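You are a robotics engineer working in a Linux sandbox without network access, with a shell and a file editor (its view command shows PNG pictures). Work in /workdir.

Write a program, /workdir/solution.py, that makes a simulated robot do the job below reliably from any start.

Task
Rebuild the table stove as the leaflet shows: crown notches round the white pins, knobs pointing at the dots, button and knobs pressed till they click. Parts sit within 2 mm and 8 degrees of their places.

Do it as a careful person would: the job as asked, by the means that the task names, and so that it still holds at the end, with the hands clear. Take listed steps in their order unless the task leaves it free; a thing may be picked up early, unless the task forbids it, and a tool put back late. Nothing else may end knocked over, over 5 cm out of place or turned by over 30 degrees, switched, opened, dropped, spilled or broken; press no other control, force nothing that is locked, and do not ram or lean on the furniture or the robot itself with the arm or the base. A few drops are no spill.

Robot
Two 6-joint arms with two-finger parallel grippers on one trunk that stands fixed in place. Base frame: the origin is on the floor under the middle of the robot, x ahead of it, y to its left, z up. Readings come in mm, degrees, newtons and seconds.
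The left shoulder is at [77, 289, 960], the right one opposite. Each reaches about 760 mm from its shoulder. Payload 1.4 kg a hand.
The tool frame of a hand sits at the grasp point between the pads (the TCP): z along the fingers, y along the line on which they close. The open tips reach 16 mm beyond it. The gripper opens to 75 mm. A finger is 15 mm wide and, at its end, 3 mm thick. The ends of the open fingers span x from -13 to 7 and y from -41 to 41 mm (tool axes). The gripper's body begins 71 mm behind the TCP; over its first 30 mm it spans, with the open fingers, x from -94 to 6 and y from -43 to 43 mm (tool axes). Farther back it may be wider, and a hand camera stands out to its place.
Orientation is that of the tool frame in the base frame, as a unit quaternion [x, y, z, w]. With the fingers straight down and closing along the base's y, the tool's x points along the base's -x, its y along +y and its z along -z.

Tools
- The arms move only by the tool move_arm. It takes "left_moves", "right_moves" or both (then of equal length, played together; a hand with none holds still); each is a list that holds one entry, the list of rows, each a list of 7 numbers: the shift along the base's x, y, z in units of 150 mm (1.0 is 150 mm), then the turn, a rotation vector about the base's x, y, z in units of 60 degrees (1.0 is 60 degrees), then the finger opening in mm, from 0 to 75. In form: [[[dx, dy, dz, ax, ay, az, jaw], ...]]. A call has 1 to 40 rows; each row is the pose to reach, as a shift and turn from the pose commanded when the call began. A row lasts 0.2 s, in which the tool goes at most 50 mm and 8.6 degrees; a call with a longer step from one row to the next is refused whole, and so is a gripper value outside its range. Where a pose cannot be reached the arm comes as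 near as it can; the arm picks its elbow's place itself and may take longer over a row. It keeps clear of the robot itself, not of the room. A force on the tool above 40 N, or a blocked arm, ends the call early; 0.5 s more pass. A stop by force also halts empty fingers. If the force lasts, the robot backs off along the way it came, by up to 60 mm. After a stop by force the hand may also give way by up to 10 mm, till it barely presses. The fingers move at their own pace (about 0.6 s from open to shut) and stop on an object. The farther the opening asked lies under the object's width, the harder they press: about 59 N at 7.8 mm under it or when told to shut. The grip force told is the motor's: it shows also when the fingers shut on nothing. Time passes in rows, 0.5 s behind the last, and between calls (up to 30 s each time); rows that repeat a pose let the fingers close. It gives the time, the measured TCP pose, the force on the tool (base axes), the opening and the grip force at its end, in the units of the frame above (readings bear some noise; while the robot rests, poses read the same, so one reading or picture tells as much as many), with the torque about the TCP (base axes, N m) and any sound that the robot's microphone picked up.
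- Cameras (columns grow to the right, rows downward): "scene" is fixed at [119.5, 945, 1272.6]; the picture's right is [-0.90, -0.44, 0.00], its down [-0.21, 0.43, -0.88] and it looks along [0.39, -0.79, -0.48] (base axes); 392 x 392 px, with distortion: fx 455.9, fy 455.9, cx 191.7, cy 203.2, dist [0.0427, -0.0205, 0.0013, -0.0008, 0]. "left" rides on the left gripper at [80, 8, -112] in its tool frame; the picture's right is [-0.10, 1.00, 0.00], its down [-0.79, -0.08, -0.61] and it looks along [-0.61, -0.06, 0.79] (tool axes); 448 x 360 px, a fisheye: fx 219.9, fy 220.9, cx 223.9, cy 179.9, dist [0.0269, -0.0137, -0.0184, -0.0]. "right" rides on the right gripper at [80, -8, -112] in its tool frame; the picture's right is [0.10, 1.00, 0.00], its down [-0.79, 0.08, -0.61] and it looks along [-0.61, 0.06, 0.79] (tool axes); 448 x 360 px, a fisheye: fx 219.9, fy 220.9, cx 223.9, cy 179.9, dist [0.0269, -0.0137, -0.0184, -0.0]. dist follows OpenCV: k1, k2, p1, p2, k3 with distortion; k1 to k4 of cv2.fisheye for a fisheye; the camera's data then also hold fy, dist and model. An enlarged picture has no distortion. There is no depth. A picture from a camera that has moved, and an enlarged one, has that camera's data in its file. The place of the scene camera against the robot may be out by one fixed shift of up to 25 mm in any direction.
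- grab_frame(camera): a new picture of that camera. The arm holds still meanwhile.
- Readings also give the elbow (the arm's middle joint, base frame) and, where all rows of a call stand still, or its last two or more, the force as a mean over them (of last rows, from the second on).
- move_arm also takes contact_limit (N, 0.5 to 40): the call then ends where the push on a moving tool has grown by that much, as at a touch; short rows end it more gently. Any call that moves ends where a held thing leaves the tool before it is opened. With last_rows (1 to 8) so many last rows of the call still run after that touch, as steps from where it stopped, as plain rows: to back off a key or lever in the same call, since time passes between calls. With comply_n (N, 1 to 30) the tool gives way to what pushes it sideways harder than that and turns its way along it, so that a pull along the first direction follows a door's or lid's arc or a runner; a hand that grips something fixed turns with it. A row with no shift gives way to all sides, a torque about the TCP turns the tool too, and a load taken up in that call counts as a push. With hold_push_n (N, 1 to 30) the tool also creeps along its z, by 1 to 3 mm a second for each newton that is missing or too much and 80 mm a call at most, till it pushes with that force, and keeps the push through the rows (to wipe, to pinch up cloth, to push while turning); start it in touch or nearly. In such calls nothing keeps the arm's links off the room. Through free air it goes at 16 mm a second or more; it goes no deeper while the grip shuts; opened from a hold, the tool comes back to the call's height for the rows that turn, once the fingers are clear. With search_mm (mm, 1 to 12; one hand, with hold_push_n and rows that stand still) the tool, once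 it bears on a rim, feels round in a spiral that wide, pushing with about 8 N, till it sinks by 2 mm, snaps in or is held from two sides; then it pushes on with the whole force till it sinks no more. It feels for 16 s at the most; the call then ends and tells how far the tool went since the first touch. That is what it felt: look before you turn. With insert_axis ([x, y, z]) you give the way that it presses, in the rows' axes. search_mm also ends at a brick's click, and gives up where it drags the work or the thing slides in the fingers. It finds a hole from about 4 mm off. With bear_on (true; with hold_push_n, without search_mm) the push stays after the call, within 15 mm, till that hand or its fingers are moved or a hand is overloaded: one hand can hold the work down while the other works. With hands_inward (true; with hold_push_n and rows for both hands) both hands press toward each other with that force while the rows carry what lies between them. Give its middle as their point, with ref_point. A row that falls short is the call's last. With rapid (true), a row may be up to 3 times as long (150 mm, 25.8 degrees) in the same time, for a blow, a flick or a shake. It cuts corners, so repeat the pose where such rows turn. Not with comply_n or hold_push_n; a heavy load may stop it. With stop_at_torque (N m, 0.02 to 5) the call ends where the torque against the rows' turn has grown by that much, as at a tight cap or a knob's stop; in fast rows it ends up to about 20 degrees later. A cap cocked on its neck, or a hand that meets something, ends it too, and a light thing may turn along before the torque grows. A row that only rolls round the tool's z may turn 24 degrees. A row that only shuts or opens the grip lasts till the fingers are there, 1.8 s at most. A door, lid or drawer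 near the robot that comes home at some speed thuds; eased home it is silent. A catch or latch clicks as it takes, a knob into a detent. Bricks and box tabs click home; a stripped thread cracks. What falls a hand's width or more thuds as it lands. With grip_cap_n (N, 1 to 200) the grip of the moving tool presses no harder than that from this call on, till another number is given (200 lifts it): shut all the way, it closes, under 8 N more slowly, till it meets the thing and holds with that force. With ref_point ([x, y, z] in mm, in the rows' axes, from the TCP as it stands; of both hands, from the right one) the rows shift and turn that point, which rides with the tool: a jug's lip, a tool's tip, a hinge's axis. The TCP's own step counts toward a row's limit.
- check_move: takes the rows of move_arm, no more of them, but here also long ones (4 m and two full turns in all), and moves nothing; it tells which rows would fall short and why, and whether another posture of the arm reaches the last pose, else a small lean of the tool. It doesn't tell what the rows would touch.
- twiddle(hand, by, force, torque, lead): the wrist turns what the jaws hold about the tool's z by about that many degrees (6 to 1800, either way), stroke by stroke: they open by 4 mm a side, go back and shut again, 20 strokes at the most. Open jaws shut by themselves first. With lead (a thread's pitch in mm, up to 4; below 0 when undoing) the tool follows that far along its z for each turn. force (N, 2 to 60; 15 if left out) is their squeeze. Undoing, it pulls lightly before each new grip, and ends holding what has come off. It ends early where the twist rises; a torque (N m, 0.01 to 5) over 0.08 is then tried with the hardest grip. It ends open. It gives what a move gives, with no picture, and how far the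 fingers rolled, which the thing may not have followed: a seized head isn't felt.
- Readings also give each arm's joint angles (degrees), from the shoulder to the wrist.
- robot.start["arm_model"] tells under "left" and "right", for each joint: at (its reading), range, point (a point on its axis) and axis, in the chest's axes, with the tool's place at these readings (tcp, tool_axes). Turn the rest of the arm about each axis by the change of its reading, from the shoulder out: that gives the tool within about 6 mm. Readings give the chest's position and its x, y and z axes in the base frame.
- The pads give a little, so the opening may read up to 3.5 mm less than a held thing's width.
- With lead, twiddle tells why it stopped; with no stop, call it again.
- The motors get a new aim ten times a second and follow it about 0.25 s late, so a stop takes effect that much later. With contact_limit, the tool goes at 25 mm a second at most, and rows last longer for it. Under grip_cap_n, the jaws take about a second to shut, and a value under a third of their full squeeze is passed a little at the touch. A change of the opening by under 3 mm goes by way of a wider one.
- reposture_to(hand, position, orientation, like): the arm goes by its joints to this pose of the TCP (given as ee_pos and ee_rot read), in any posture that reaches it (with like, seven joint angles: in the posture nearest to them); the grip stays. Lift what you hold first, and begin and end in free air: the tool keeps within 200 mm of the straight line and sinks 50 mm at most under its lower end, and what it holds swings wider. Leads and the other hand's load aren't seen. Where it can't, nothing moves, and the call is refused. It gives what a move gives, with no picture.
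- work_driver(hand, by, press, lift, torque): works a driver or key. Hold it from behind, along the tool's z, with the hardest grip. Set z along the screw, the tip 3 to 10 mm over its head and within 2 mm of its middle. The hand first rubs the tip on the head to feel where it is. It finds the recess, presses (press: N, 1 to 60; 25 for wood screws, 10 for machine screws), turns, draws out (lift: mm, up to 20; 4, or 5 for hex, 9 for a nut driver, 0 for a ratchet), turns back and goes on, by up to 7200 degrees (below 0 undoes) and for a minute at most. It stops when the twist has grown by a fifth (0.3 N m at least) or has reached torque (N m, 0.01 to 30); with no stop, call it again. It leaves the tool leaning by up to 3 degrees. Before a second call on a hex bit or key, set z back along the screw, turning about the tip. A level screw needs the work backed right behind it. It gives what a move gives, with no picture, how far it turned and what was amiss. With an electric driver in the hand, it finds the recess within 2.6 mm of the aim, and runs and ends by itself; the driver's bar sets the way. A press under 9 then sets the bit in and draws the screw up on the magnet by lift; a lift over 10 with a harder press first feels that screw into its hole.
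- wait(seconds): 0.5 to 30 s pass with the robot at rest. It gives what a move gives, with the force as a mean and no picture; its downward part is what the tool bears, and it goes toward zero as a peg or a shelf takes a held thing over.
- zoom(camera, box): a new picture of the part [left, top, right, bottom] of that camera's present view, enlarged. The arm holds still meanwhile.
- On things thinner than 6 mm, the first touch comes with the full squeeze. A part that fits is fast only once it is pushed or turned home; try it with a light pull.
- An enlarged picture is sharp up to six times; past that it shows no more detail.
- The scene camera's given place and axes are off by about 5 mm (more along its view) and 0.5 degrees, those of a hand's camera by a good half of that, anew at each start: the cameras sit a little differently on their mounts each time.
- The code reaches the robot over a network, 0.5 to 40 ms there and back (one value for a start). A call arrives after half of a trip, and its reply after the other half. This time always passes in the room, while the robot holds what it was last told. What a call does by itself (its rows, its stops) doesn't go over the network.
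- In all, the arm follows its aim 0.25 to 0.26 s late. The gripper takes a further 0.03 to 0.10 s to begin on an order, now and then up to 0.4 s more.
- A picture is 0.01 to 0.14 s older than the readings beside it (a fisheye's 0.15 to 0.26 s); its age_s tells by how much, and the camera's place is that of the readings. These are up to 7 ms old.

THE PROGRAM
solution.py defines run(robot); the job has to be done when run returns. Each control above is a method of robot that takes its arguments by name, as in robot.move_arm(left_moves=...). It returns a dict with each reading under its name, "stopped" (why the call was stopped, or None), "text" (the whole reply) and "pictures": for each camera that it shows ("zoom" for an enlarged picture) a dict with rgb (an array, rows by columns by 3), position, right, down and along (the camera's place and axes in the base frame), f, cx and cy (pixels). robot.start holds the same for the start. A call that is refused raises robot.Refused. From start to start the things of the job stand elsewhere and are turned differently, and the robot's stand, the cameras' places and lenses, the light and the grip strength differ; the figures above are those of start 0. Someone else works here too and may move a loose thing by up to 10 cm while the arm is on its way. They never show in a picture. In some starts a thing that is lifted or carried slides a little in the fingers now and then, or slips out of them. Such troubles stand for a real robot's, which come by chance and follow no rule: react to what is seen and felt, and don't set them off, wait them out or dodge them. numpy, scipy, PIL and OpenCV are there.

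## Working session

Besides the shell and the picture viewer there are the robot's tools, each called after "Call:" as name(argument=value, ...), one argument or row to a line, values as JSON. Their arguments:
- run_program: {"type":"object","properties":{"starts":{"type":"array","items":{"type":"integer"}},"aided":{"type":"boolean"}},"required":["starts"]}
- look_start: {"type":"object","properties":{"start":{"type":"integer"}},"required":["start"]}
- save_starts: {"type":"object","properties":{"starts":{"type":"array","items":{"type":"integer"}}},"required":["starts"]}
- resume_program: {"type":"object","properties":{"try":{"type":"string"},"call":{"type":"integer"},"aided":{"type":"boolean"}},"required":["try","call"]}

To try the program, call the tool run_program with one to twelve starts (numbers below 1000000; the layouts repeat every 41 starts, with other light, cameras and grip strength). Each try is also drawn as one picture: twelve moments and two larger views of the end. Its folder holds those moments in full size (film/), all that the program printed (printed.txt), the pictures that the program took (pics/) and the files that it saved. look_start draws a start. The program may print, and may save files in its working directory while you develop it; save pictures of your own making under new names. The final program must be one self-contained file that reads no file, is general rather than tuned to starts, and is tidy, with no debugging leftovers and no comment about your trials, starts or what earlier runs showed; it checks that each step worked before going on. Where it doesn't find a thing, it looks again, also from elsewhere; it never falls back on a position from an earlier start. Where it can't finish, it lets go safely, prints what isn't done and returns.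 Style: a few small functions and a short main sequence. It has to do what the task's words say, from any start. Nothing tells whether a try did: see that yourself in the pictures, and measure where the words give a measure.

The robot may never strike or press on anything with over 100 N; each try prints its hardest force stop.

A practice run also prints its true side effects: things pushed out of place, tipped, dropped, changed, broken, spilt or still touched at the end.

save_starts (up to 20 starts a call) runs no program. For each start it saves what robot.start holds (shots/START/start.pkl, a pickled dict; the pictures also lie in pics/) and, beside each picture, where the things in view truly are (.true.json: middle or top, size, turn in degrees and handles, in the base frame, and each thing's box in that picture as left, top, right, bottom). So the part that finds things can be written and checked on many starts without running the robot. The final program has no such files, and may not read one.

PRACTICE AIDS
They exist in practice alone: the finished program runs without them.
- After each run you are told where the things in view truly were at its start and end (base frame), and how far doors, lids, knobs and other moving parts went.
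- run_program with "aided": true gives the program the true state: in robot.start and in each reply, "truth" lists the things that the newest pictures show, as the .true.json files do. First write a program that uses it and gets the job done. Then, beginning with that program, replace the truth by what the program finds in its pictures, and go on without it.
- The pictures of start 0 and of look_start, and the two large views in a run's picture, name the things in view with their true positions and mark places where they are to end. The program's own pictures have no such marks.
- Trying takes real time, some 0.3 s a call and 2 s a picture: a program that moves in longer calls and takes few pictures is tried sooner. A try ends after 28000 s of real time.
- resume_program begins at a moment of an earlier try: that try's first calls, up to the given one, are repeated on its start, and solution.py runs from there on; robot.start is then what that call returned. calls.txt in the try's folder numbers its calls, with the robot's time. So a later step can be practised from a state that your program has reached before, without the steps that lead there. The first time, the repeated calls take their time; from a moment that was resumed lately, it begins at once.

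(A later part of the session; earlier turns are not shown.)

Call:
run_program(
  starts=[0,19,14,30,15,8,22,11,13,17,20,23],
)

```text
start 0: the program ran to its end; ended at 1090 s after 654 calls; force stops 0; side effects: none; picture: runs/024_start0/film.png
truly, at the start (base frame, mm): table stove middle [561.0, 148.0, 784.0], turned -90.0 degrees; large burner crown middle [660.0, -123.0, 761.0], turned 60.0 degrees; large flame ring middle [397.0, -249.0, 750.0], turned -180.0 degrees; large stove cap middle [578.0, -338.0, 746.0], turned 42.0 degrees; stove pan support middle [670.0, 468.0, 771.0], turned -28.0 degrees; small burner crown middle [660.0, -270.0, 761.0], turned -160.0 degrees; small flame ring middle [411.0, -311.0, 750.0], turned -135.0 degrees; small stove cap middle [747.0, -171.0, 746.0], turned 129.0 degrees; stove pan support middle [459.0, 513.0, 771.0], turned 162.0 degrees; stove knob middle [489.0, -94.0, 758.0], turned 75.0 degrees; stove knob middle [375.0, -112.0, 750.0], turned 27.0 degrees; spark button middle [504.0, -220.0, 756.0], turned -169.0 degrees; burner board middle [560.0, -195.0, 747.0], turned -90.0 degrees
truly, at the end (base frame, mm): table stove middle [561.0, 148.0, 784.0], turned -90.0 degrees; large burner crown middle [579.0, 236.0, 817.0], turned -90.0 degrees; large flame ring middle [580.0, 236.0, 830.0], turned -8.0 degrees; large stove cap middle [580.0, 235.0, 836.0], turned -38.0 degrees; stove pan support middle [580.0, 236.0, 829.0], turned -90.0 degrees; small burner crown middle [579.0, 61.0, 817.0], turned -92.0 degrees; small flame ring middle [580.0, 61.0, 830.0], turned -1.0 degrees; small stove cap middle [580.0, 62.0, 836.0], turned 140.0 degrees; stove pan support middle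 [580.0, 60.0, 829.0], turned 90.0 degrees; stove knob middle [464.0, 236.0, 813.0], turned -90.0 degrees; stove knob middle [464.0, 60.0, 813.0], turned -90.0 degrees; spark button middle [464.0, 148.0, 811.0], turned -130.0 degrees; support board middle [544.0, 430.0, 744.0], turned -90.0 degrees
654 The stove is rebuilt.
654 END calls 654 pics 149 real 2085 cpu 129

start 19: the program ran to its end; ended at 1068 s after 646 calls; force stops 0; side effects: none; picture: runs/024_start19/film.png
truly, at the start (base frame, mm): table stove middle [554.0, 185.0, 784.0], turned -178.0 degrees; large burner crown middle [662.0, -169.0, 761.0], turned -86.0 degrees; large flame ring middle [541.0, -368.0, 745.0], turned -73.0 degrees; large stove cap middle [588.0, -292.0, 754.0], turned 167.0 degrees; stove pan support middle [686.0, 479.0, 771.0], turned 142.0 degrees; small burner crown middle [679.0, -315.0, 753.0], turned 165.0 degrees; small flame ring middle [425.0, -297.0, 753.0], turned -179.0 degrees; small stove cap middle [747.0, -183.0, 746.0], turned -54.0 degrees; stove pan support middle [448.0, 488.0, 771.0], turned -178.0 degrees; stove knob middle [416.0, -88.0, 758.0], turned 74.0 degrees; stove knob middle [410.0, -201.0, 758.0], turned -133.0 degrees; spark button middle [472.0, -225.0, 756.0], turned 72.0 degrees; burner board middle [554.0, -189.0, 747.0], turned -93.0 degrees
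truly, at the end (base frame, mm): table stove middle [554.0, 185.0, 784.0], turned -178.0 degrees; large burner crown middle [643.0, 169.0, 817.0], turned -178.0 degrees; large flame ring middle [644.0, 169.0, 830.0], turned -1.0 degrees; large stove cap middle [644.0, 168.0, 836.0], turned 30.0 degrees; stove pan support middle [467.0, 164.0, 829.0], turned 92.0 degrees; small burner crown middle [467.0, 165.0, 817.0], turned -178.0 degrees; small flame ring middle [467.0, 165.0, 830.0], turned -65.0 degrees; small stove cap middle [468.0, 165.0, 836.0], turned -24.0 degrees; stove pan support middle [643.0, 169.0, 829.0], turned 91.0 degrees; stove knob middle [639.0, 284.0, 813.0], turned -178.0 degrees; stove knob middle [463.0, 279.0, 813.0], turned -179.0 degrees; spark button middle [551.0, 282.0, 811.0], turned 153.0 degrees; burner board middle [553.0, -189.0, 747.0], turned -92.0 degrees; support board middle [568.0, 441.0, 744.0], turned -89.0 degrees
646 The stove is rebuilt.
646 END calls 646 pics 149 real 2090 cpu 130

start 14: the program ran to its end; ended at 967 s after 579 calls; force stops 0; side effects: none; picture: runs/024_start14/film.png
truly, at the start (base frame, mm): table stove middle [443.0, 187.0, 784.0], turned -92.0 degrees; large burner crown middle [567.0, -59.0, 753.0], turned -18.0 degrees; large flame ring middle [280.0, -340.0, 745.0], turned 47.0 degrees; large stove cap middle [237.0, -230.0, 746.0], turned -14.0 degrees; stove pan support middle [516.0, 538.0, 775.0], turned -117.0 degrees; small burner crown middle [735.0, -152.0, 753.0], turned -165.0 degrees; small flame ring middle [268.0, 25.0, 745.0], turned 99.0 degrees; small stove cap middle [467.0, -265.0, 747.0], turned 26.0 degrees; stove pan support middle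 [286.0, 574.0, 771.0], turned 82.0 degrees; stove knob middle [362.0, -66.0, 758.0], turned -80.0 degrees; stove knob middle [349.0, -136.0, 758.0], turned -117.0 degrees; spark button middle [407.0, -299.0, 748.0], turned 46.0 degrees; burner board middle [410.0, -145.0, 747.0], turned -90.0 degrees; support board middle [414.0, 485.0, 744.0], turned -92.0 degrees
truly, at the end (base frame, mm): table stove middle [443.0, 187.0, 784.0], turned -92.0 degrees; large burner crown middle [463.0, 275.0, 817.0], turned -92.0 degrees; large flame ring middle [463.0, 275.0, 830.0], turned -15.0 degrees; large stove cap middle [463.0, 276.0, 836.0], turned -75.0 degrees; stove pan support middle [458.0, 99.0, 829.0], turned 178.0 degrees; small burner crown middle [458.0, 99.0, 817.0], turned -92.0 degrees; small flame ring middle [459.0, 99.0, 830.0], turned 68.0 degrees; small stove cap middle [459.0, 99.0, 836.0], turned 155.0 degrees; stove pan support middle [463.0, 275.0, 829.0], turned -92.0 degrees; stove knob middle [348.0, 278.0, 813.0], turned -91.0 degrees; stove knob middle [343.0, 102.0, 813.0], turned -91.0 degrees; spark button middle [346.0, 190.0, 811.0], turned 105.0 degrees; support board middle [414.0, 485.0, 744.0], turned -92.0 degrees; burner board middle [411.0, -144.0, 747.0], turned -90.0 degrees
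339 Trying again: the fingers missed the large cap
579 The stove is rebuilt.
579 END calls 579 pics 147 real 1848 cpu 132

start 30: the program ran to its end; ended at 1063 s after 621 calls; force stops 0; side effects: none; picture: runs/024_start30/film.png
truly, at the start (base frame, mm): table stove middle [509.0, 237.0, 784.0], turned 86.0 degrees; large burner crown middle [541.0, -25.0, 761.0], turned -30.0 degrees; large flame ring middle [552.0, -106.0, 753.0], turned -117.0 degrees; large stove cap middle [354.0, -183.0, 750.0], turned 119.0 degrees; stove pan support middle [658.0, 576.0, 771.0], turned 169.0 degrees; small burner crown middle [562.0, -183.0, 761.0], turned -53.0 degrees; small flame ring middle [326.0, -69.0, 745.0], turned -18.0 degrees; small stove cap middle [708.0, -80.0, 746.0], turned -132.0 degrees; stove pan support middle [470.0, 618.0, 771.0], turned 9.0 degrees; stove knob middle [464.0, 12.0, 758.0], turned -132.0 degrees; stove knob middle [462.0, -107.0, 758.0], turned -26.0 degrees; spark button middle [465.0, -164.0, 756.0], turned 173.0 degrees; burner board middle [510.0, -95.0, 747.0], turned -90.0 degrees; support board middle [496.0, 545.0, 744.0], turned -87.0 degrees
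truly, at the end (base frame, mm): table stove middle [509.0, 237.0, 784.0], turned 86.0 degrees; large burner crown middle [485.0, 151.0, 817.0], turned 87.0 degrees; large flame ring middle [486.0, 152.0, 830.0], turned 70.0 degrees; large stove cap middle [486.0, 152.0, 836.0], turned 41.0 degrees; stove pan support middle [485.0, 150.0, 829.0], turned 86.0 degrees; small burner crown middle [497.0, 327.0, 817.0], turned 86.0 degrees; small flame ring middle [497.0, 327.0, 830.0], turned 49.0 degrees; small stove cap middle [497.0, 327.0, 836.0], turned -160.0 degrees; stove pan support middle [497.0, 327.0, 829.0], turned -4.0 degrees; stove knob middle [600.0, 143.0, 813.0], turned 86.0 degrees; stove knob middle [611.0, 319.0, 813.0], turned 87.0 degrees; spark button middle [605.0, 231.0, 811.0], turned 160.0 degrees; support board middle [496.0, 545.0, 744.0], turned -87.0 degrees
164 Trying again: the large crown is not where it lay
621 The stove is rebuilt.
621 END calls 621 pics 159 real 1968 cpu 143

start 15: the program ran to its end; ended at 1594 s after 936 calls; force stops 1, the hardest at 46 N; side effects: none; picture: runs/024_start15/film.png
truly, at the start (base frame, mm): table stove middle [353.0, 128.0, 784.0], turned -91.0 degrees; large burner crown middle [400.0, -127.0, 761.0], turned -163.0 degrees; large flame ring middle [517.0, -215.0, 751.0], turned 51.0 degrees; large stove cap middle [184.0, -112.0, 746.0], turned -173.0 degrees; stove pan support middle [477.0, 475.0, 775.0], turned 162.0 degrees; small burner crown middle [432.0, -407.0, 753.0], turned -141.0 degrees; small flame ring middle [212.0, -254.0, 752.0], turned -154.0 degrees; small stove cap middle [245.0, -315.0, 747.0], turned 104.0 degrees; stove pan support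 middle [289.0, 520.0, 771.0], turned 17.0 degrees; stove knob middle [274.0, -103.0, 758.0], turned 23.0 degrees; stove knob middle [318.0, -226.0, 758.0], turned -55.0 degrees; spark button middle [314.0, -340.0, 748.0], turned 151.0 degrees; burner board middle [360.0, -195.0, 747.0], turned -90.0 degrees; stove leaflet middle [655.0, 83.0, 873.0], turned -93.0 degrees
truly, at the end (base frame, mm): table stove middle [365.0, 151.0, 784.0], turned -93.0 degrees; large burner crown middle [388.0, 238.0, 817.0], turned -91.0 degrees; large flame ring middle [388.0, 237.0, 830.0], turned -43.0 degrees; large stove cap middle [389.0, 237.0, 836.0], turned 4.0 degrees; stove pan support middle [533.0, 7.0, 767.0], turned -161.0 degrees; small burner crown middle [404.0, -17.0, 815.0], turned 20.0 degrees; small flame ring middle [497.0, 1.0, 745.0], turned -155.0 degrees; small stove cap middle [419.0, 31.0, 812.0], turned 119.0 degrees; stove pan support middle [543.0, -7.0, 775.0], turned -61.0 degrees; stove knob middle [273.0, -105.0, 758.0], turned 23.0 degrees; stove knob middle [318.0, -227.0, 758.0], turned -54.0 degrees; spark button middle [314.0, -340.0, 748.0], turned 151.0 degrees; support board middle [372.0, 448.0, 744.0], turned -91.0 degrees; burner board middle [360.0, -195.0, 747.0], turned -90.0 degrees
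376 Trying again: the part slipped out of the fingers
423 Trying again: the pan support doesn't sit right
450 Trying again: the pan support can't be made out in the fingers
473 Trying again: the stove is not where it stood
521 Trying again: the pan support doesn't sit right
565 Trying again: the pan support doesn't sit right
580 Trying again: the part slipped out of the fingers
617 Trying again: the pan support can't be made out in the fingers
701 Trying again: the hand didn't get there with the pan support
716 Trying again: the part slipped out of the fingers
761 Trying again: the pan support doesn't sit right
790 Trying again: the stove is not where it stood
807 Trying again: the part slipped out of the fingers
833 Trying again: the pan support can't be made out in the fingers
936 Not done: pan support, knob, button, knob
936 END calls 936 pics 256 real 3241 cpu 231

start 8: the program ran to its end; ended at 865 s after 520 calls; force stops 0; side effects: none; picture: runs/024_start8/film.png
truly, at the start (base frame, mm): table stove middle [394.0, 135.0, 784.0], turned -86.0 degrees; large burner crown middle [479.0, -148.0, 761.0], turned -28.0 degrees; large flame ring middle [286.0, -366.0, 745.0], turned 78.0 degrees; large stove cap middle [502.0, -240.0, 754.0], turned 87.0 degrees; stove pan support middle [458.0, 544.0, 771.0], turned 94.0 degrees; small burner crown middle [463.0, -347.0, 753.0], turned -3.0 degrees; small flame ring middle [281.0, -92.0, 753.0], turned 14.0 degrees; small stove cap middle [327.0, -291.0, 754.0], turned 45.0 degrees; stove pan support middle [255.0, 464.0, 775.0], turned 82.0 degrees; stove knob middle [232.0, -121.0, 758.0], turned -15.0 degrees; stove knob middle [188.0, -208.0, 750.0], turned -77.0 degrees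; spark button middle [238.0, -241.0, 756.0], turned -169.0 degrees; burner board middle [360.0, -195.0, 747.0], turned -90.0 degrees; stove leaflet middle [656.0, 118.0, 873.0], turned -90.0 degrees; support board middle [375.0, 447.0, 744.0], turned -92.0 degrees
truly, at the end (base frame, mm): table stove middle [394.0, 135.0, 784.0], turned -86.0 degrees; large burner crown middle [405.0, 224.0, 817.0], turned -86.0 degrees; large flame ring middle [404.0, 224.0, 830.0], turned 122.0 degrees; large stove cap middle [404.0, 224.0, 836.0], turned 121.0 degrees; stove pan support middle [418.0, 48.0, 829.0], turned 4.0 degrees; small burner crown middle [419.0, 48.0, 817.0], turned -85.0 degrees; small flame ring middle [419.0, 49.0, 830.0], turned 79.0 degrees; small stove cap middle [419.0, 49.0, 836.0], turned 80.0 degrees; stove pan support middle [405.0, 224.0, 829.0], turned 4.0 degrees; stove knob middle [304.0, 39.0, 813.0], turned -85.0 degrees; stove knob middle [291.0, 215.0, 813.0], turned -85.0 degrees; spark button middle [297.0, 127.0, 811.0], turned -175.0 degrees; burner board middle [360.0, -195.0, 747.0], turned -90.0 degrees; support board middle [375.0, 447.0, 744.0], turned -92.0 degrees
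520 The stove is rebuilt.
520 END calls 520 pics 146 real 1702 cpu 134

start 22: the program ran to its end; ended at 804 s after 482 calls; force stops 0; side effects: none; picture: runs/024_start22/film.png
truly, at the start (base frame, mm): table stove middle [435.0, 230.0, 784.0], turned -90.0 degrees; large burner crown middle [484.0, -64.0, 761.0], turned -48.0 degrees; large flame ring middle [256.0, 65.0, 745.0], turned 106.0 degrees; large stove cap middle [257.0, 241.0, 746.0], turned 105.0 degrees; stove pan support middle [511.0, 579.0, 775.0], turned -176.0 degrees; small burner crown middle [531.0, -202.0, 761.0], turned 74.0 degrees; small flame ring middle [379.0, -41.0, 753.0], turned -44.0 degrees; small stove cap middle [594.0, -130.0, 746.0], turned 137.0 degrees; stove pan support middle [287.0, 536.0, 771.0], turned 4.0 degrees; stove knob middle [301.0, -79.0, 758.0], turned -19.0 degrees; stove knob middle [235.0, -122.0, 750.0], turned 44.0 degrees; spark button middle [408.0, -237.0, 748.0], turned 4.0 degrees; burner board middle [410.0, -95.0, 747.0], turned -90.0 degrees; support board middle [419.0, 542.0, 744.0], turned -84.0 degrees; stove leaflet middle [705.0, 213.0, 873.0], turned -88.0 degrees
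truly, at the end (base frame, mm): table stove middle [435.0, 230.0, 784.0], turned -90.0 degrees; large burner crown middle [453.0, 318.0, 817.0], turned -91.0 degrees; large flame ring middle [454.0, 319.0, 830.0], turned -175.0 degrees; large stove cap middle [454.0, 319.0, 836.0], turned 98.0 degrees; stove pan support middle [453.0, 318.0, 829.0], turned 180.0 degrees; small burner crown middle [453.0, 142.0, 817.0], turned -89.0 degrees; small flame ring middle [454.0, 143.0, 830.0], turned -24.0 degrees; small stove cap middle [454.0, 143.0, 836.0], turned 158.0 degrees; stove pan support middle [452.0, 142.0, 829.0], turned -90.0 degrees; stove knob middle [338.0, 142.0, 813.0], turned -90.0 degrees; stove knob middle [338.0, 318.0, 813.0], turned -91.0 degrees; spark button middle [338.0, 230.0, 811.0], turned -115.0 degrees; support board middle [419.0, 543.0, 744.0], turned -84.0 degrees; burner board middle [410.0, -95.0, 747.0], turned -90.0 degrees
482 The stove is rebuilt.
482 END calls 482 pics 137 real 1584 cpu 125

start 11: the program ran to its end; ended at 976 s after 585 calls; force stops 0; side effects: none; picture: runs/024_start11/film.png
truly, at the start (base frame, mm): table stove middle [435.0, 230.0, 784.0], turned -90.0 degrees; large burner crown middle [482.0, 5.0, 761.0], turned -84.0 degrees; large flame ring middle [455.0, -277.0, 745.0], turned -134.0 degrees; large stove cap middle [253.0, 157.0, 746.0], turned -13.0 degrees; stove pan support middle [561.0, 558.0, 771.0], turned 80.0 degrees; small burner crown middle [505.0, -133.0, 761.0], turned -45.0 degrees; small flame ring middle [610.0, -77.0, 745.0], turned 81.0 degrees; small stove cap middle [402.0, -43.0, 759.0], turned 173.0 degrees; stove pan support middle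 [320.0, 530.0, 775.0], turned 35.0 degrees; stove knob middle [330.0, -63.0, 758.0], turned 91.0 degrees; stove knob middle [284.0, -94.0, 758.0], turned 18.0 degrees; spark button middle [288.0, -257.0, 748.0], turned -110.0 degrees; burner board middle [410.0, -95.0, 747.0], turned -90.0 degrees; stove leaflet middle [682.0, 185.0, 873.0], turned -90.0 degrees; support board middle [415.0, 522.0, 744.0], turned -90.0 degrees
truly, at the end (base frame, mm): table stove middle [435.0, 230.0, 784.0], turned -90.0 degrees; large burner crown middle [453.0, 318.0, 817.0], turned -90.0 degrees; large flame ring middle [453.0, 318.0, 830.0], turned -38.0 degrees; large stove cap middle [454.0, 317.0, 836.0], turned 6.0 degrees; stove pan support middle [454.0, 142.0, 829.0], turned 0.0 degrees; small burner crown middle [453.0, 142.0, 817.0], turned -90.0 degrees; small flame ring middle [453.0, 141.0, 830.0], turned 79.0 degrees; small stove cap middle [453.0, 141.0, 836.0], turned -162.0 degrees; stove pan support middle [453.0, 318.0, 829.0], turned 90.0 degrees; stove knob middle [338.0, 142.0, 813.0], turned -90.0 degrees; stove knob middle [338.0, 318.0, 813.0], turned -90.0 degrees; spark button middle [338.0, 230.0, 811.0], turned 60.0 degrees; support board middle [415.0, 522.0, 744.0], turned -90.0 degrees; burner board middle [410.0, -95.0, 747.0], turned -90.0 degrees
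219 Trying again: the large flame ring is not where it lay
414 Trying again: the part slipped out of the fingers
585 The stove is rebuilt.
585 END calls 585 pics 148 real 1865 cpu 135

start 13: the program ran to its end; ended at 1487 s after 923 calls; force stops 0; side effects: none; picture: runs/024_start13/film.png
truly, at the start (base frame, mm): table stove middle [557.0, 165.0, 784.0], turned -90.0 degrees; large burner crown middle [588.0, -138.0, 761.0], turned 68.0 degrees; large flame ring middle [600.0, -264.0, 751.0], turned 91.0 degrees; large stove cap middle [516.0, -263.0, 751.0], turned -175.0 degrees; stove pan support middle [662.0, 543.0, 771.0], turned -50.0 degrees; small burner crown middle [720.0, -194.0, 753.0], turned -91.0 degrees; small flame ring middle [350.0, 79.0, 745.0], turned -28.0 degrees; small stove cap middle [445.0, -265.0, 750.0], turned -113.0 degrees; stove pan support middle [411.0, 483.0, 775.0], turned 85.0 degrees; stove knob middle [440.0, -95.0, 758.0], turned 128.0 degrees; stove knob middle [441.0, -154.0, 758.0], turned 107.0 degrees; spark button middle [353.0, -283.0, 748.0], turned 9.0 degrees; burner board middle [510.0, -145.0, 747.0], turned -90.0 degrees
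truly, at the end (base frame, mm): table stove middle [557.0, 165.0, 784.0], turned -90.0 degrees; large burner crown middle [575.0, 254.0, 817.0], turned -90.0 degrees; large flame ring middle [576.0, 254.0, 830.0], turned 131.0 degrees; large stove cap middle [576.0, 254.0, 836.0], turned -123.0 degrees; stove pan support middle [576.0, 253.0, 829.0], turned -90.0 degrees; small burner crown middle [575.0, 77.0, 817.0], turned -91.0 degrees; small flame ring middle [596.0, 41.0, 819.0], turned 33.0 degrees; small stove cap middle [578.0, 76.0, 835.0], turned -142.0 degrees; stove pan support middle [575.0, 78.0, 829.0], turned 0.0 degrees; stove knob middle [460.0, 77.0, 813.0], turned -90.0 degrees; stove knob middle [460.0, 253.0, 813.0], turned -91.0 degrees; spark button middle [460.0, 165.0, 811.0], turned -131.0 degrees; support board middle [517.0, 492.0, 744.0], turned -90.0 degrees; burner board middle [510.0, -145.0, 747.0], turned -90.0 degrees
488 Trying again: the small cap doesn't go in
613 Trying again: the small cap doesn't sit right
923 The stove is rebuilt.
923 END calls 923 pics 172 real 3067 cpu 160

start 17: the program ran to its end; ended at 872 s after 525 calls; force stops 0; side effects: none; picture: runs/024_start17/film.png
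truly, at the start (base frame, mm): table stove middle [485.0, 130.0, 784.0], turned -90.0 degrees; large burner crown middle [559.0, -144.0, 761.0], turned 98.0 degrees; large flame ring middle [305.0, -29.0, 745.0], turned -137.0 degrees; large stove cap middle [307.0, -232.0, 751.0], turned 92.0 degrees; stove pan support middle [594.0, 510.0, 771.0], turned 47.0 degrees; small burner crown middle [584.0, -273.0, 761.0], turned -106.0 degrees; small flame ring middle [545.0, -381.0, 745.0], turned -87.0 degrees; small stove cap middle [476.0, -233.0, 754.0], turned 171.0 degrees; stove pan support middle [368.0, 512.0, 771.0], turned -13.0 degrees; stove knob middle [397.0, -121.0, 758.0], turned -56.0 degrees; stove knob middle [279.0, -163.0, 750.0], turned -20.0 degrees; spark button middle [379.0, -300.0, 756.0], turned -60.0 degrees; burner board middle [460.0, -195.0, 747.0], turned -90.0 degrees
truly, at the end (base frame, mm): table stove middle [485.0, 130.0, 784.0], turned -90.0 degrees; large burner crown middle [502.0, 218.0, 817.0], turned -90.0 degrees; large flame ring middle [502.0, 217.0, 830.0], turned -138.0 degrees; large stove cap middle [502.0, 217.0, 836.0], turned 45.0 degrees; stove pan support middle [503.0, 42.0, 829.0], turned 0.0 degrees; small burner crown middle [503.0, 42.0, 817.0], turned -90.0 degrees; small flame ring middle [504.0, 42.0, 830.0], turned -81.0 degrees; small stove cap middle [504.0, 42.0, 836.0], turned 152.0 degrees; stove pan support middle [503.0, 217.0, 829.0], turned -90.0 degrees; stove knob middle [388.0, 42.0, 813.0], turned -90.0 degrees; stove knob middle [388.0, 218.0, 813.0], turned -90.0 degrees; spark button middle [388.0, 130.0, 811.0], turned -151.0 degrees; support board middle [450.0, 432.0, 744.0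], turned -92.0 degrees; burner board middle [460.0, -195.0, 747.0], turned -90.0 degrees
228 Trying again: the small flame ring is not where it lay
525 The stove is rebuilt.
525 END calls 525 pics 141 real 1696 cpu 124

start 20: the program ran to its end; ended at 937 s after 549 calls; force stops 0; side effects: none; picture: runs/024_start20/film.png
truly, at the start (base frame, mm): table stove middle [499.0, 144.0, 784.0], turned -89.0 degrees; large burner crown middle [617.0, -139.0, 753.0], turned 14.0 degrees; large flame ring middle [314.0, -349.0, 745.0], turned -100.0 degrees; large stove cap middle [352.0, -207.0, 754.0], turned -2.0 degrees; stove pan support middle [652.0, 443.0, 771.0], turned -173.0 degrees; small burner crown middle [727.0, -254.0, 753.0], turned -30.0 degrees; small flame ring middle [327.0, 13.0, 745.0], turned -79.0 degrees; small stove cap middle [472.0, -315.0, 747.0], turned 12.0 degrees; stove pan support middle [414.0, 497.0, 771.0], turned -5.0 degrees; stove knob middle [308.0, -124.0, 756.0], turned -143.0 degrees; stove knob middle [447.0, -184.0, 758.0], turned 67.0 degrees; spark button middle [393.0, -329.0, 748.0], turned -59.0 degrees; burner board middle [460.0, -195.0, 747.0], turned -90.0 degrees
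truly, at the end (base frame, mm): table stove middle [499.0, 144.0, 784.0], turned -89.0 degrees; large burner crown middle [515.0, 233.0, 817.0], turned -89.0 degrees; large flame ring middle [516.0, 233.0, 830.0], turned 101.0 degrees; large stove cap middle [516.0, 233.0, 836.0], turned 0.0 degrees; stove pan support middle [516.0, 232.0, 829.0], turned -179.0 degrees; small burner crown middle [519.0, 57.0, 817.0], turned -89.0 degrees; small flame ring middle [519.0, 57.0, 830.0], turned -87.0 degrees; small stove cap middle [520.0, 57.0, 836.0], turned 122.0 degrees; stove pan support middle [518.0, 57.0, 829.0], turned -89.0 degrees; stove knob middle [400.0, 230.0, 813.0], turned -89.0 degrees; stove knob middle [403.0, 54.0, 813.0], turned -89.0 degrees; spark button middle [402.0, 142.0, 811.0], turned -57.0 degrees; burner board middle [460.0, -195.0, 747.0], turned -90.0 degrees; support board middle [469.0, 444.0, 744.0], turned -91.0 degrees
549 The stove is rebuilt.
549 END calls 549 pics 144 real 1847 cpu 137

start 23: the program ran to its end; ended at 904 s after 526 calls; force stops 0; side effects: none; picture: runs/024_start23/film.png
truly, at the start (base frame, mm): table stove middle [420.0, 178.0, 784.0], turned 85.0 degrees; large burner crown middle [560.0, -73.0, 761.0], turned 60.0 degrees; large flame ring middle [397.0, -329.0, 745.0], turned -161.0 degrees; large stove cap middle [555.0, -199.0, 754.0], turned -65.0 degrees; stove pan support middle [634.0, 493.0, 771.0], turned 18.0 degrees; small burner crown middle [673.0, -299.0, 753.0], turned -119.0 degrees; small flame ring middle [302.0, -99.0, 750.0], turned -169.0 degrees; small stove cap middle [484.0, -81.0, 757.0], turned -84.0 degrees; stove pan support middle [367.0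, 564.0, 771.0], turned 108.0 degrees; stove knob middle [383.0, -103.0, 758.0], turned -176.0 degrees; stove knob middle [331.0, -178.0, 758.0], turned 125.0 degrees; spark button middle [334.0, -245.0, 756.0], turned -134.0 degrees; burner board middle [460.0, -145.0, 747.0], turned -90.0 degrees; support board middle [460.0, 480.0, 744.0], turned -90.0 degrees
truly, at the end (base frame, mm): table stove middle [420.0, 178.0, 784.0], turned 85.0 degrees; large burner crown middle [395.0, 93.0, 817.0], turned 85.0 degrees; large flame ring middle [395.0, 93.0, 830.0], turned 95.0 degrees; large stove cap middle [394.0, 93.0, 836.0], turned -19.0 degrees; stove pan support middle [395.0, 92.0, 829.0], turned -5.0 degrees; small burner crown middle [411.0, 267.0, 817.0], turned 85.0 degrees; small flame ring middle [411.0, 268.0, 830.0], turned -25.0 degrees; small stove cap middle [411.0, 268.0, 836.0], turned 13.0 degrees; stove pan support middle [410.0, 267.0, 829.0], turned -5.0 degrees; stove knob middle [525.0, 257.0, 813.0], turned 85.0 degrees; stove knob middle [509.0, 82.0, 813.0], turned 84.0 degrees; spark button middle [517.0, 170.0, 811.0], turned 110.0 degrees; support board middle [460.0, 480.0, 744.0], turned -90.0 degrees; burner board middle [460.0, -145.0, 747.0], turned -90.0 degrees
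526 The stove is rebuilt.
526 END calls 526 pics 144 real 1812 cpu 131
```

```bash
cd /workdir; cp -r src dev/src_024; awk '$1>=360 && $1<=570' runs/024_start15/all.txt | cut -c1-190
```

```text
 361  647   v110 misplacement 0.86 [ 0.1  0.2  0.   0.5  1.8 -4.4]
 362  647   v111 stove 0.81 [-0.   0.2  0.1  0.3 -4.   1.5]
 362  647   seated? small cap [0.06 0.   0.18 0.3  0.34]
 362  647 LEG seat pan support left cost 0.3 tilt 0 off 60 [283. 521. 745.] -> [368. 216. 802.]
 366  658   v114 measure_loose 0.58 [-0.  -0.   0.  -2.7 -1.9  0.4]
 374  672   gap 0.0 off [ 0.3 -0.2 -0.   0.4  0.3  1. ]
 376  675 Trying again: the part slipped out of the fingers
 378  677 v115 [281. 520. 748.] nothing
 382  684 scan 2 views ['pan support']
 384  687 v119 [240. 506. 748.] pan support 0.65 [237. 502. 745.] tilt 5
 384  687 LEG seat pan support left cost 0.3 tilt 10 off 60 [237. 502. 745.] -> [368. 216. 802.]
 386  690   v122 measure_loose 0.60 [ 0.2 -0.2  0.2 -0.4  0.2  0.6]
 393  704   gap 4.9 off [ 0.1 -0.1  0.1 -0.2  0.3  0.3]
 395  708   v123 measure_held 0.66 [ -9.8  -8.9   0.4   7.   -8.6 -11.5]
 396  708   v124 stove 0.75 [-0.1 -0.1  0.  -1.4  2.4  1.6]
 398  712   move l {} [18.17  4.94] z 862.8 F [-9.5 -7.4  4.2] 
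 399  713   move l {} [24.49  7.13] z 863.2 F [-11.4 -11.7   4.6] 
 400  713   v125 measure_held 0.61 [-0.1  0.5  0.7 -0.9 -0.6  0.4]
 401  713   v126 stove 0.72 [ 0.1 -0.1  0.4 -1.6  7.8  2.8]
 402  716   move l {} [30.2   9.23] z 864.5 F [-13.4 -11.6   5.8] 
 403  717   move l {} [32.01 10.14] z 866.6 F [-13.8 -12.3   6.2] 
 404  718   move l {} [32.46 10.44] z 866.8 F [-12.8 -12.3   6.9] 
 405  718   v127 measure_held 0.62 [-2.7 -2.1 -0.4  2.3 -2.3 -3.6]
 406  718   v128 stove 0.74 [ 0.6 -0.3 -0.2  2.8 13.3  3.3]
 407  721   move l {} [27.03  8.43] z 869.2 F [-12.2 -12.4   6.3] 
 408  722   move l {} [19.63  6.33] z 873.4 F [-6.7 -6.2  2.3] 
 409  723   move l {} [13.97  4.52] z 872.7 F [-3.8 -5.1  3. ] 
 410  723   v129 measure_held 0.64 [-5.2 -9.5 -2.1 10.2 -3.6 -9.9]
 411  723   v130 stove 0.72 [ 0.4  0.2 -1.9  9.4 17.6  2.5]
 412  726   move l {} [21.43  6.62] z 860.1 F [-15.  -14.8   8.2] 
 413  727   move l {} [24.39  7.26] z 862.6 F [-11.8 -13.9   5.3] 
 414  728   move l {} [25.45  7.68] z 864.5 F [ -9.  -14.    5.2] 
 415  728   v131 measure_held 0.62 [-2.  -2.8 -0.8  3.1 -1.3 -3.6]
 416  731   move l {} [21.55  6.26] z 857.9 F [-12.6 -15.3   8.2] 
 416  731   insert True calls 1 [1.3 0.3 1.2] F [-12.6 -15.3   8.2]
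 417  732   move l {} [22.62  6.38] z 858.2 F [ -9.9 -16.2   5.8] 
 417  732   press True calls 1 [1.1 0.  1.4] F [ -9.9 -16.2   5.8]
 420  736   v132 misplacement 0.57 [ 1.   1.1 -1.8  1.1 -3.8 -1.2]
 421  736   v133 stove 0.67 [ 0.4 -0.4 -3.1 17.2 18.   1.6]
 421  736   seated? pan support [0.11 0.3  4.48 0.46 0.52]
 423  739 Trying again: the pan support doesn't sit right
 425  742 v134 [380. 232. 802.] pan support 0.64 [379. 231. 802.] tilt 0
 425  742 LEG seat pan support left cost 0.4 tilt 5 off 60 [473. 476. 748.] -> [368. 216. 802.]
 428  750   v137 measure_loose 0.56 [ 0.1 -0.1  0.2  1.3  2.2  0. ]
 439  768   gap 5.4 off [ 0.2 -0.1 -0.1 -0.2  0.4 -1. ]
 441  772   v138 measure_held 0.26 [ 1.1 -3.8  1.7  6.2  1.5 -2.7]
 441  772   v138 measure_held 0.14 [-1.5  0.5 -1.7  5.9 -3.  -1.8]
 444  779   v139 measure_held 0.51 [  3.4 -11.    1.4   7.4   6.3   7.4]
 450  789 Trying again: the pan support can't be made out in the fingers
 452  792 v140 [472. 476. 748.] pan support 0.64 [474. 479. 748.] tilt 1
 452  792 LEG seat pan support left cost 0.5 tilt 0 off 60 [379. 231. 802.] -> [368. 216. 802.]
 454  797   v143 measure_loose 0.53 [ 0.5  0.  -0.2 -2.7  1.1 -0.8]
 461  810   gap 5.5 off [-0.4  0.3 -0.1 -0.3 -1.7  0.1]
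 463  812   v144 measure_held 0.54 [ 0.3 -0.2 -0.1 -1.   2.6  0.7]
 464  812   v145 stove 0.13 [ 0.5  0.2  0.1 -8.6  9.1  0.7]
 467  816   v146 measure_held 0.54 [ 0.  -0.  -0.1  0.1  0.  -0.1]
 473  825 Trying again: the stove is not where it stood
 477  830 v148 [376. 226. 802.] pan support 0.60 [381. 228. 805.] tilt 4
 477  830 LEG seat pan support left cost 0.7 tilt 10 off 60 [381. 228. 805.] -> [390. 230. 802.]
 479  837   v151 measure_loose 0.63 [ 0.1 -0.1 -0.3  0.2 -1.6  0.6]
 491  856   gap 5.0 off [-0.1 -0.   0.   0.8  0.1  0.5]
 493  857   v152 measure_held 0.65 [-10.7  -9.1   1.3   4.6  -8.9 -13.5]
 494  857   v153 stove 0.67 [ 0.2 -0.1  0.2 -2.2  2.5  0.8]
 497  862   move l {} [15.    3.54] z 867.7 F [ 1.7 -3.7  0.8] 
 498  862   v154 measure_held 0.59 [-1.7 -1.4  0.2  1.  -1.5 -2.3]
 499  862   v155 stove 0.70 [ 0.5 -0.1  0.2 -3.4  4.7  1.9]
 500  863   move l {} [21.43  5.34] z 867.8 F [ 0.6 -3.4  0.5] 
 501  864   move l {} [27.13  6.62] z 868.6 F [ 3.6 -7.7  3.2] 
 502  866   move l {} [33.02  8.3 ] z 866.9 F [ 5.4 -9.9  3.8] 
 503  866   v156 measure_held 0.60 [-1.7 -0.1 -0.2  0.3 -1.3 -1.3]
 504  866   v157 stove 0.72 [ 0.6  0.1  0.2 -4.3  6.1  2.1]
 505  867   move l {} [40.02 10.39] z 866.5 F [  4.6 -10.2   3.5] 
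 506  868   move l {} [46.28 11.92] z 867.1 F [  5.2 -10.1   4.4] 
 507  870   move l {} [52.14 13.37] z 867.1 F [  5.5 -11.3   4.2] 
 508  870   v158 measure_held 0.60 [-2.4  0.   0.1  0.  -2.  -1.8]
 509  870   v159 stove 0.71 [ 0.8  0.3  0.3 -5.2  7.8  2.5]
 510  871   move l {} [60.38 15.48] z 864.5 F [  6.  -13.6   5.1] 
 511  872   move l {} [65.46 16.94] z 864.6 F [  8.5 -16.    6. ] 
 512  874   move l {} [66.65 17.19] z 867.4 F [  6.8 -14.    4.9] 
 513  874   v160 measure_held 0.61 [-3.6 -0.9  0.6  0.5 -3.6 -3.4]
 514  876   move l {} [65.82 17.28] z 857.4 F [  9.1 -15.3   7. ] 
 514  876   insert True calls 1 [-0.2 -0.2 -2.5] F [  9.1 -15.3   7. ]
 515  877   move l {} [65.32 17.18] z 858.9 F [  6.5 -15.3   5.6] 
 515  877   press True calls 1 [ 0.2  1.  -1. ] F [  6.5 -15.3   5.6]
 517  880   move l {} [47.67  0.56] z 914.5 F [ 0.   0.6 -0.2] left hand out of reach, approached as far as the arm can: row 4 (row 4: joint 4 at its end (1 is at the shoulder); short by 12.
 518  880   v161 misplacement 0.57 [ 2.3  1.2  0.5  3.2 -5.3  2.2]
 519  880   v162 stove 0.73 [ 0.2  0.   1.3 -6.6  8.4  1.1]
 519  880   seated? pan support [0.01 0.   3.97 0.24 0.52]
 521  882   move l {} [23.42  0.26] z 916.1 F [ 0.3  0.4 -0.8] left hand out of reach, approached as far as the arm can: row 1 (row 1: joint 4 at its end (1 is at the shoulder); short by 6.0
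 521  882 Trying again: the pan support doesn't sit right
 523  886 v163 [386. 238. 802.] pan support 0.68 [389. 231. 802.] tilt 0
 523  886 LEG seat pan support left cost 0.8 tilt 10 off 60 [389. 231. 802.] -> [390. 230. 802.]
 526  894   v166 measure_loose 0.64 [ 0.2 -0.2  0.4  1.1 -0.8 -1.1]
 535  909   gap 5.0 off [-0.2  0.2  0.4 -0.1 -1.  -0.5]
 537  911   v167 measure_held 0.56 [ -9.7 -13.2   0.2   7.9  -7.8 -14.9]
 538  911   v168 stove 0.68 [ 0.1  0.6  1.5 -7.6  7.9  0.4]
 541  916   move l {} [13.32  2.8 ] z 867.5 F [ 1.2 -0.1 -0.4] 
 542  916   v169 measure_held 0.59 [-4.5 -0.1 -0.1  1.7 -2.3 -3.6]
 543  916   v170 stove 0.73 [ -0.1   0.8   1.5 -10.    7.9   1.4]
 544  918   move l {} [18.53  4.66] z 866.7 F [1.7 1.3 0.8] 
 545  919   move l {} [23.16  5.71] z 867.4 F [5.3 2.7 1.8] 
 546  920   move l {} [27.46  6.62] z 867.6 F [9.2 2.4 1.9] 
 547  920   v171 measure_held 0.59 [-4.6  0.  -0.2  0.2 -3.6 -3.4]
 548  920   v172 stove 0.72 [ -0.    0.9   1.2 -10.4   6.2   1.6]
 549  922   move l {} [35.36  8.67] z 863.3 F [9.9 2.3 2.9] 
 550  924   move l {} [42.09 10.21] z 864.7 F [10.7  3.8  2.6] 
 551  925   move l {} [47.17 11.86] z 866.1 F [13.2  3.7  5. ] 
 552  925   v173 measure_held 0.62 [-3.1  0.5 -0.2 -0.3 -2.4 -1.8]
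 553  925   v174 stove 0.73 [ -0.1   1.1   1.1 -11.5   5.7   1.6]
 554  926   move l {} [53.71 16.16] z 864.8 F [10.4  4.1  4.6] left hand out of reach, approached as far as the arm can: row 1 (row 1: joint 4 at its end (1 is at the shoulder); short by 4.0
 555  927   move l {} [6.51 4.35] z 864.2 F [13.5  4.1  6.3] left hand out of reach, approached as far as the arm can: row 1 (row 1: joint 4 at its end (1 is at the shoulder); short by 6.0 m
 556  928   move l {} [6.51 4.13] z 863.5 F [12.9  5.4  6.7] left hand out of reach, approached as far as the arm can: row 1 (row 1: joint 4 at its end (1 is at the shoulder); short by 5.0 m
 557  928   v175 measure_held 0.62 [ 0.4  0.4 -0.  -0.2  0.4  0.7]
 558  930   insert True calls 1 [ 4.6 -0.7 -3.3] F [19.7  8.4 18.1]
 559  931   press True calls 1 [ 4.5 -0.7 -3.1] F [19.9  6.8 16.2]
 560  932   move l {} [53.46 10.92] z 873.6 F [-0.5  0.2  0.4] 
 561  933   move l {} [85.65 10.92] z 873.8 F [-1.7 -0.4 -0.2] left hand out of reach, approached as far as the arm can: row 1 (row 1: joint 4 at its end (1 is at the shoulder); short by 11.
 562  933   v176 misplacement 0.25 [ 1.9 -0.6 -1.1 12.6  9.8 -6.3]
 563  933   v177 stove 0.77 [ 0.2  0.5  1.2 -8.7  7.6  0.2]
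 563  933   seated? pan support [0.2  0.03 4.16 2.49 1.18]
 565  935   move l {} [23.97  0.42] z 875.5 F [ 3.3  0.1 -0.4] left hand out of reach, approached as far as the arm can: row 1 (row 1: joint 4 at its end (1 is at the shoulder); short by 6.0
 565  935 Trying again: the pan support doesn't sit right
 567  938 v178 [387. 235. 802.] pan support 0.62 [378. 254. 801.] tilt 0
 567  938 LEG seat pan support left cost 2.9 tilt 20 off 60 [474. 479. 748.] -> [390. 230. 802.]
 569  943   v181 measure_loose 0.57 [ 0.1 -0.   0.1 -1.1  2.7  0.9]
```

View /workdir/runs/024_start15/film.png

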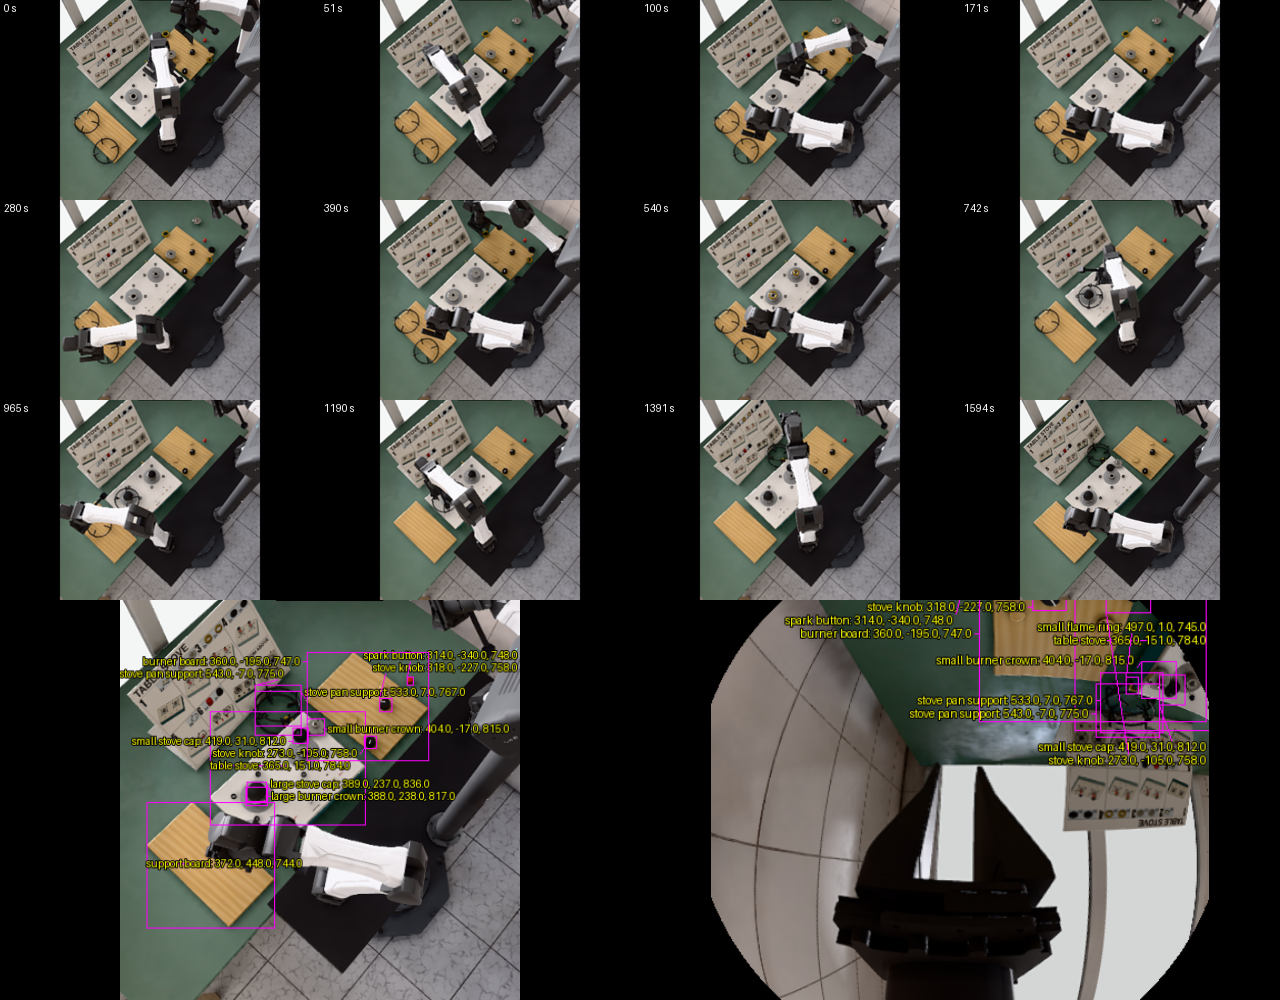

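```bash
cd /workdir; for d in runs/017_* runs/018_* runs/023_* runs/024_*; do [ -f $d/all.txt ] && echo "$d: $(awk '/LEG/{s=($0~/pan support/); n=0; if(s){split($0,a,"tilt "); t=a[2]+0}} s&&/gap/{g=$4} s&&/measure_held/{ if(n++==0){gsub(/[\[\]]/," "); printf "t%d g%s %.0f(%s) ",t,g,sqrt($6*$6+$7*$7),$5}}' $d/all.txt)"; done; grep -l "off 3\|support" dev/e*.py
```

```text
runs/017_start0: 
runs/017_start1: t7 g5.2 0(0.63) t22 g5.3 0(0.60) 
runs/017_start18: 
runs/017_start19: t35 g5.1 0(0.67) t40 g5.3 1(0.64) 
runs/017_start26: t7 g5.5 0(0.57) t15 g5.6 0(0.58) 
runs/017_start27: t7 g5.4 0(0.61) t29 g5.1 0(0.63) 
runs/017_start4: t15 g5.2 0(0.60) t29 g5.3 1(0.36) 
runs/017_start9: 
runs/018_start0: 
runs/018_start1: t10 g5.0 0(0.57) t20 g5.5 0(0.54) 
runs/018_start18: t15 g5.5 0(0.56) t35 g5.5 0(0.56) 
runs/018_start27: t5 g5.3 0(0.54) t25 g5.1 0(0.53) 
runs/018_start3: t10 g5.4 3(0.51) t5 g5.5 1(0.61) 
runs/018_start9: t25 g5.3 4(0.54) t20 g5.2 0(0.54) 
runs/023_start10: t10 g5.4 0(0.55) t15 g5.1 0(0.55) 
runs/023_start12: t5 g5.5 0(0.55) t20 g5.2 0(0.55) 
runs/023_start17: 
runs/023_start21: 
runs/023_start22: 
runs/023_start5: t5 g5.2 0(0.64) t10 g5.4 0(0.50) 
runs/024_start0: t25 g5.0 0(0.58) t35 g5.3 0(0.55) 
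runs/024_start11: t5 g5.0 0(0.56) t20 g5.2 0(0.55) 
runs/024_start13: t30 g5.2 0(0.60) t50 g5.2 0(0.51) 
runs/024_start14: t5 g5.4 1(0.56) t10 g5.4 1(0.54) 
runs/024_start15: t10 g4.9 13(0.66) t5 g5.4 4(0.26) t0 g5.5 0(0.54) t10 g5.0 14(0.65) t10 g5.0 16(0.56) t0 g5.3 3(0.31) t25 g5.1 10(0.63) t5 g5.5 16(0.54) t5 g5.0 1(0.33) t10 g5.3 2(0.55) t15 g5.1 1(0.18) 
runs/024_start17: t10 g5.1 0(0.56) t25 g5.3 0(0.59) 
runs/024_start19: t30 g5.3 0(0.59) t40 g5.4 0(0.58) 
runs/024_start20: t15 g5.3 0(0.53) t60 g5.3 0(0.45) 
runs/024_start22: t10 g5.2 1(0.64) t10 g5.0 0(0.55) 
runs/024_start23: t5 g5.3 0(0.59) t45 g5.2 5(0.60) 
runs/024_start30: t15 g5.3 0(0.54) t45 g5.2 3(0.57) 
runs/024_start8: t10 g5.2 0(0.48) t5 g5.0 1(0.64) 
dev/e2.py
dev/e4.py
dev/e8.py
```

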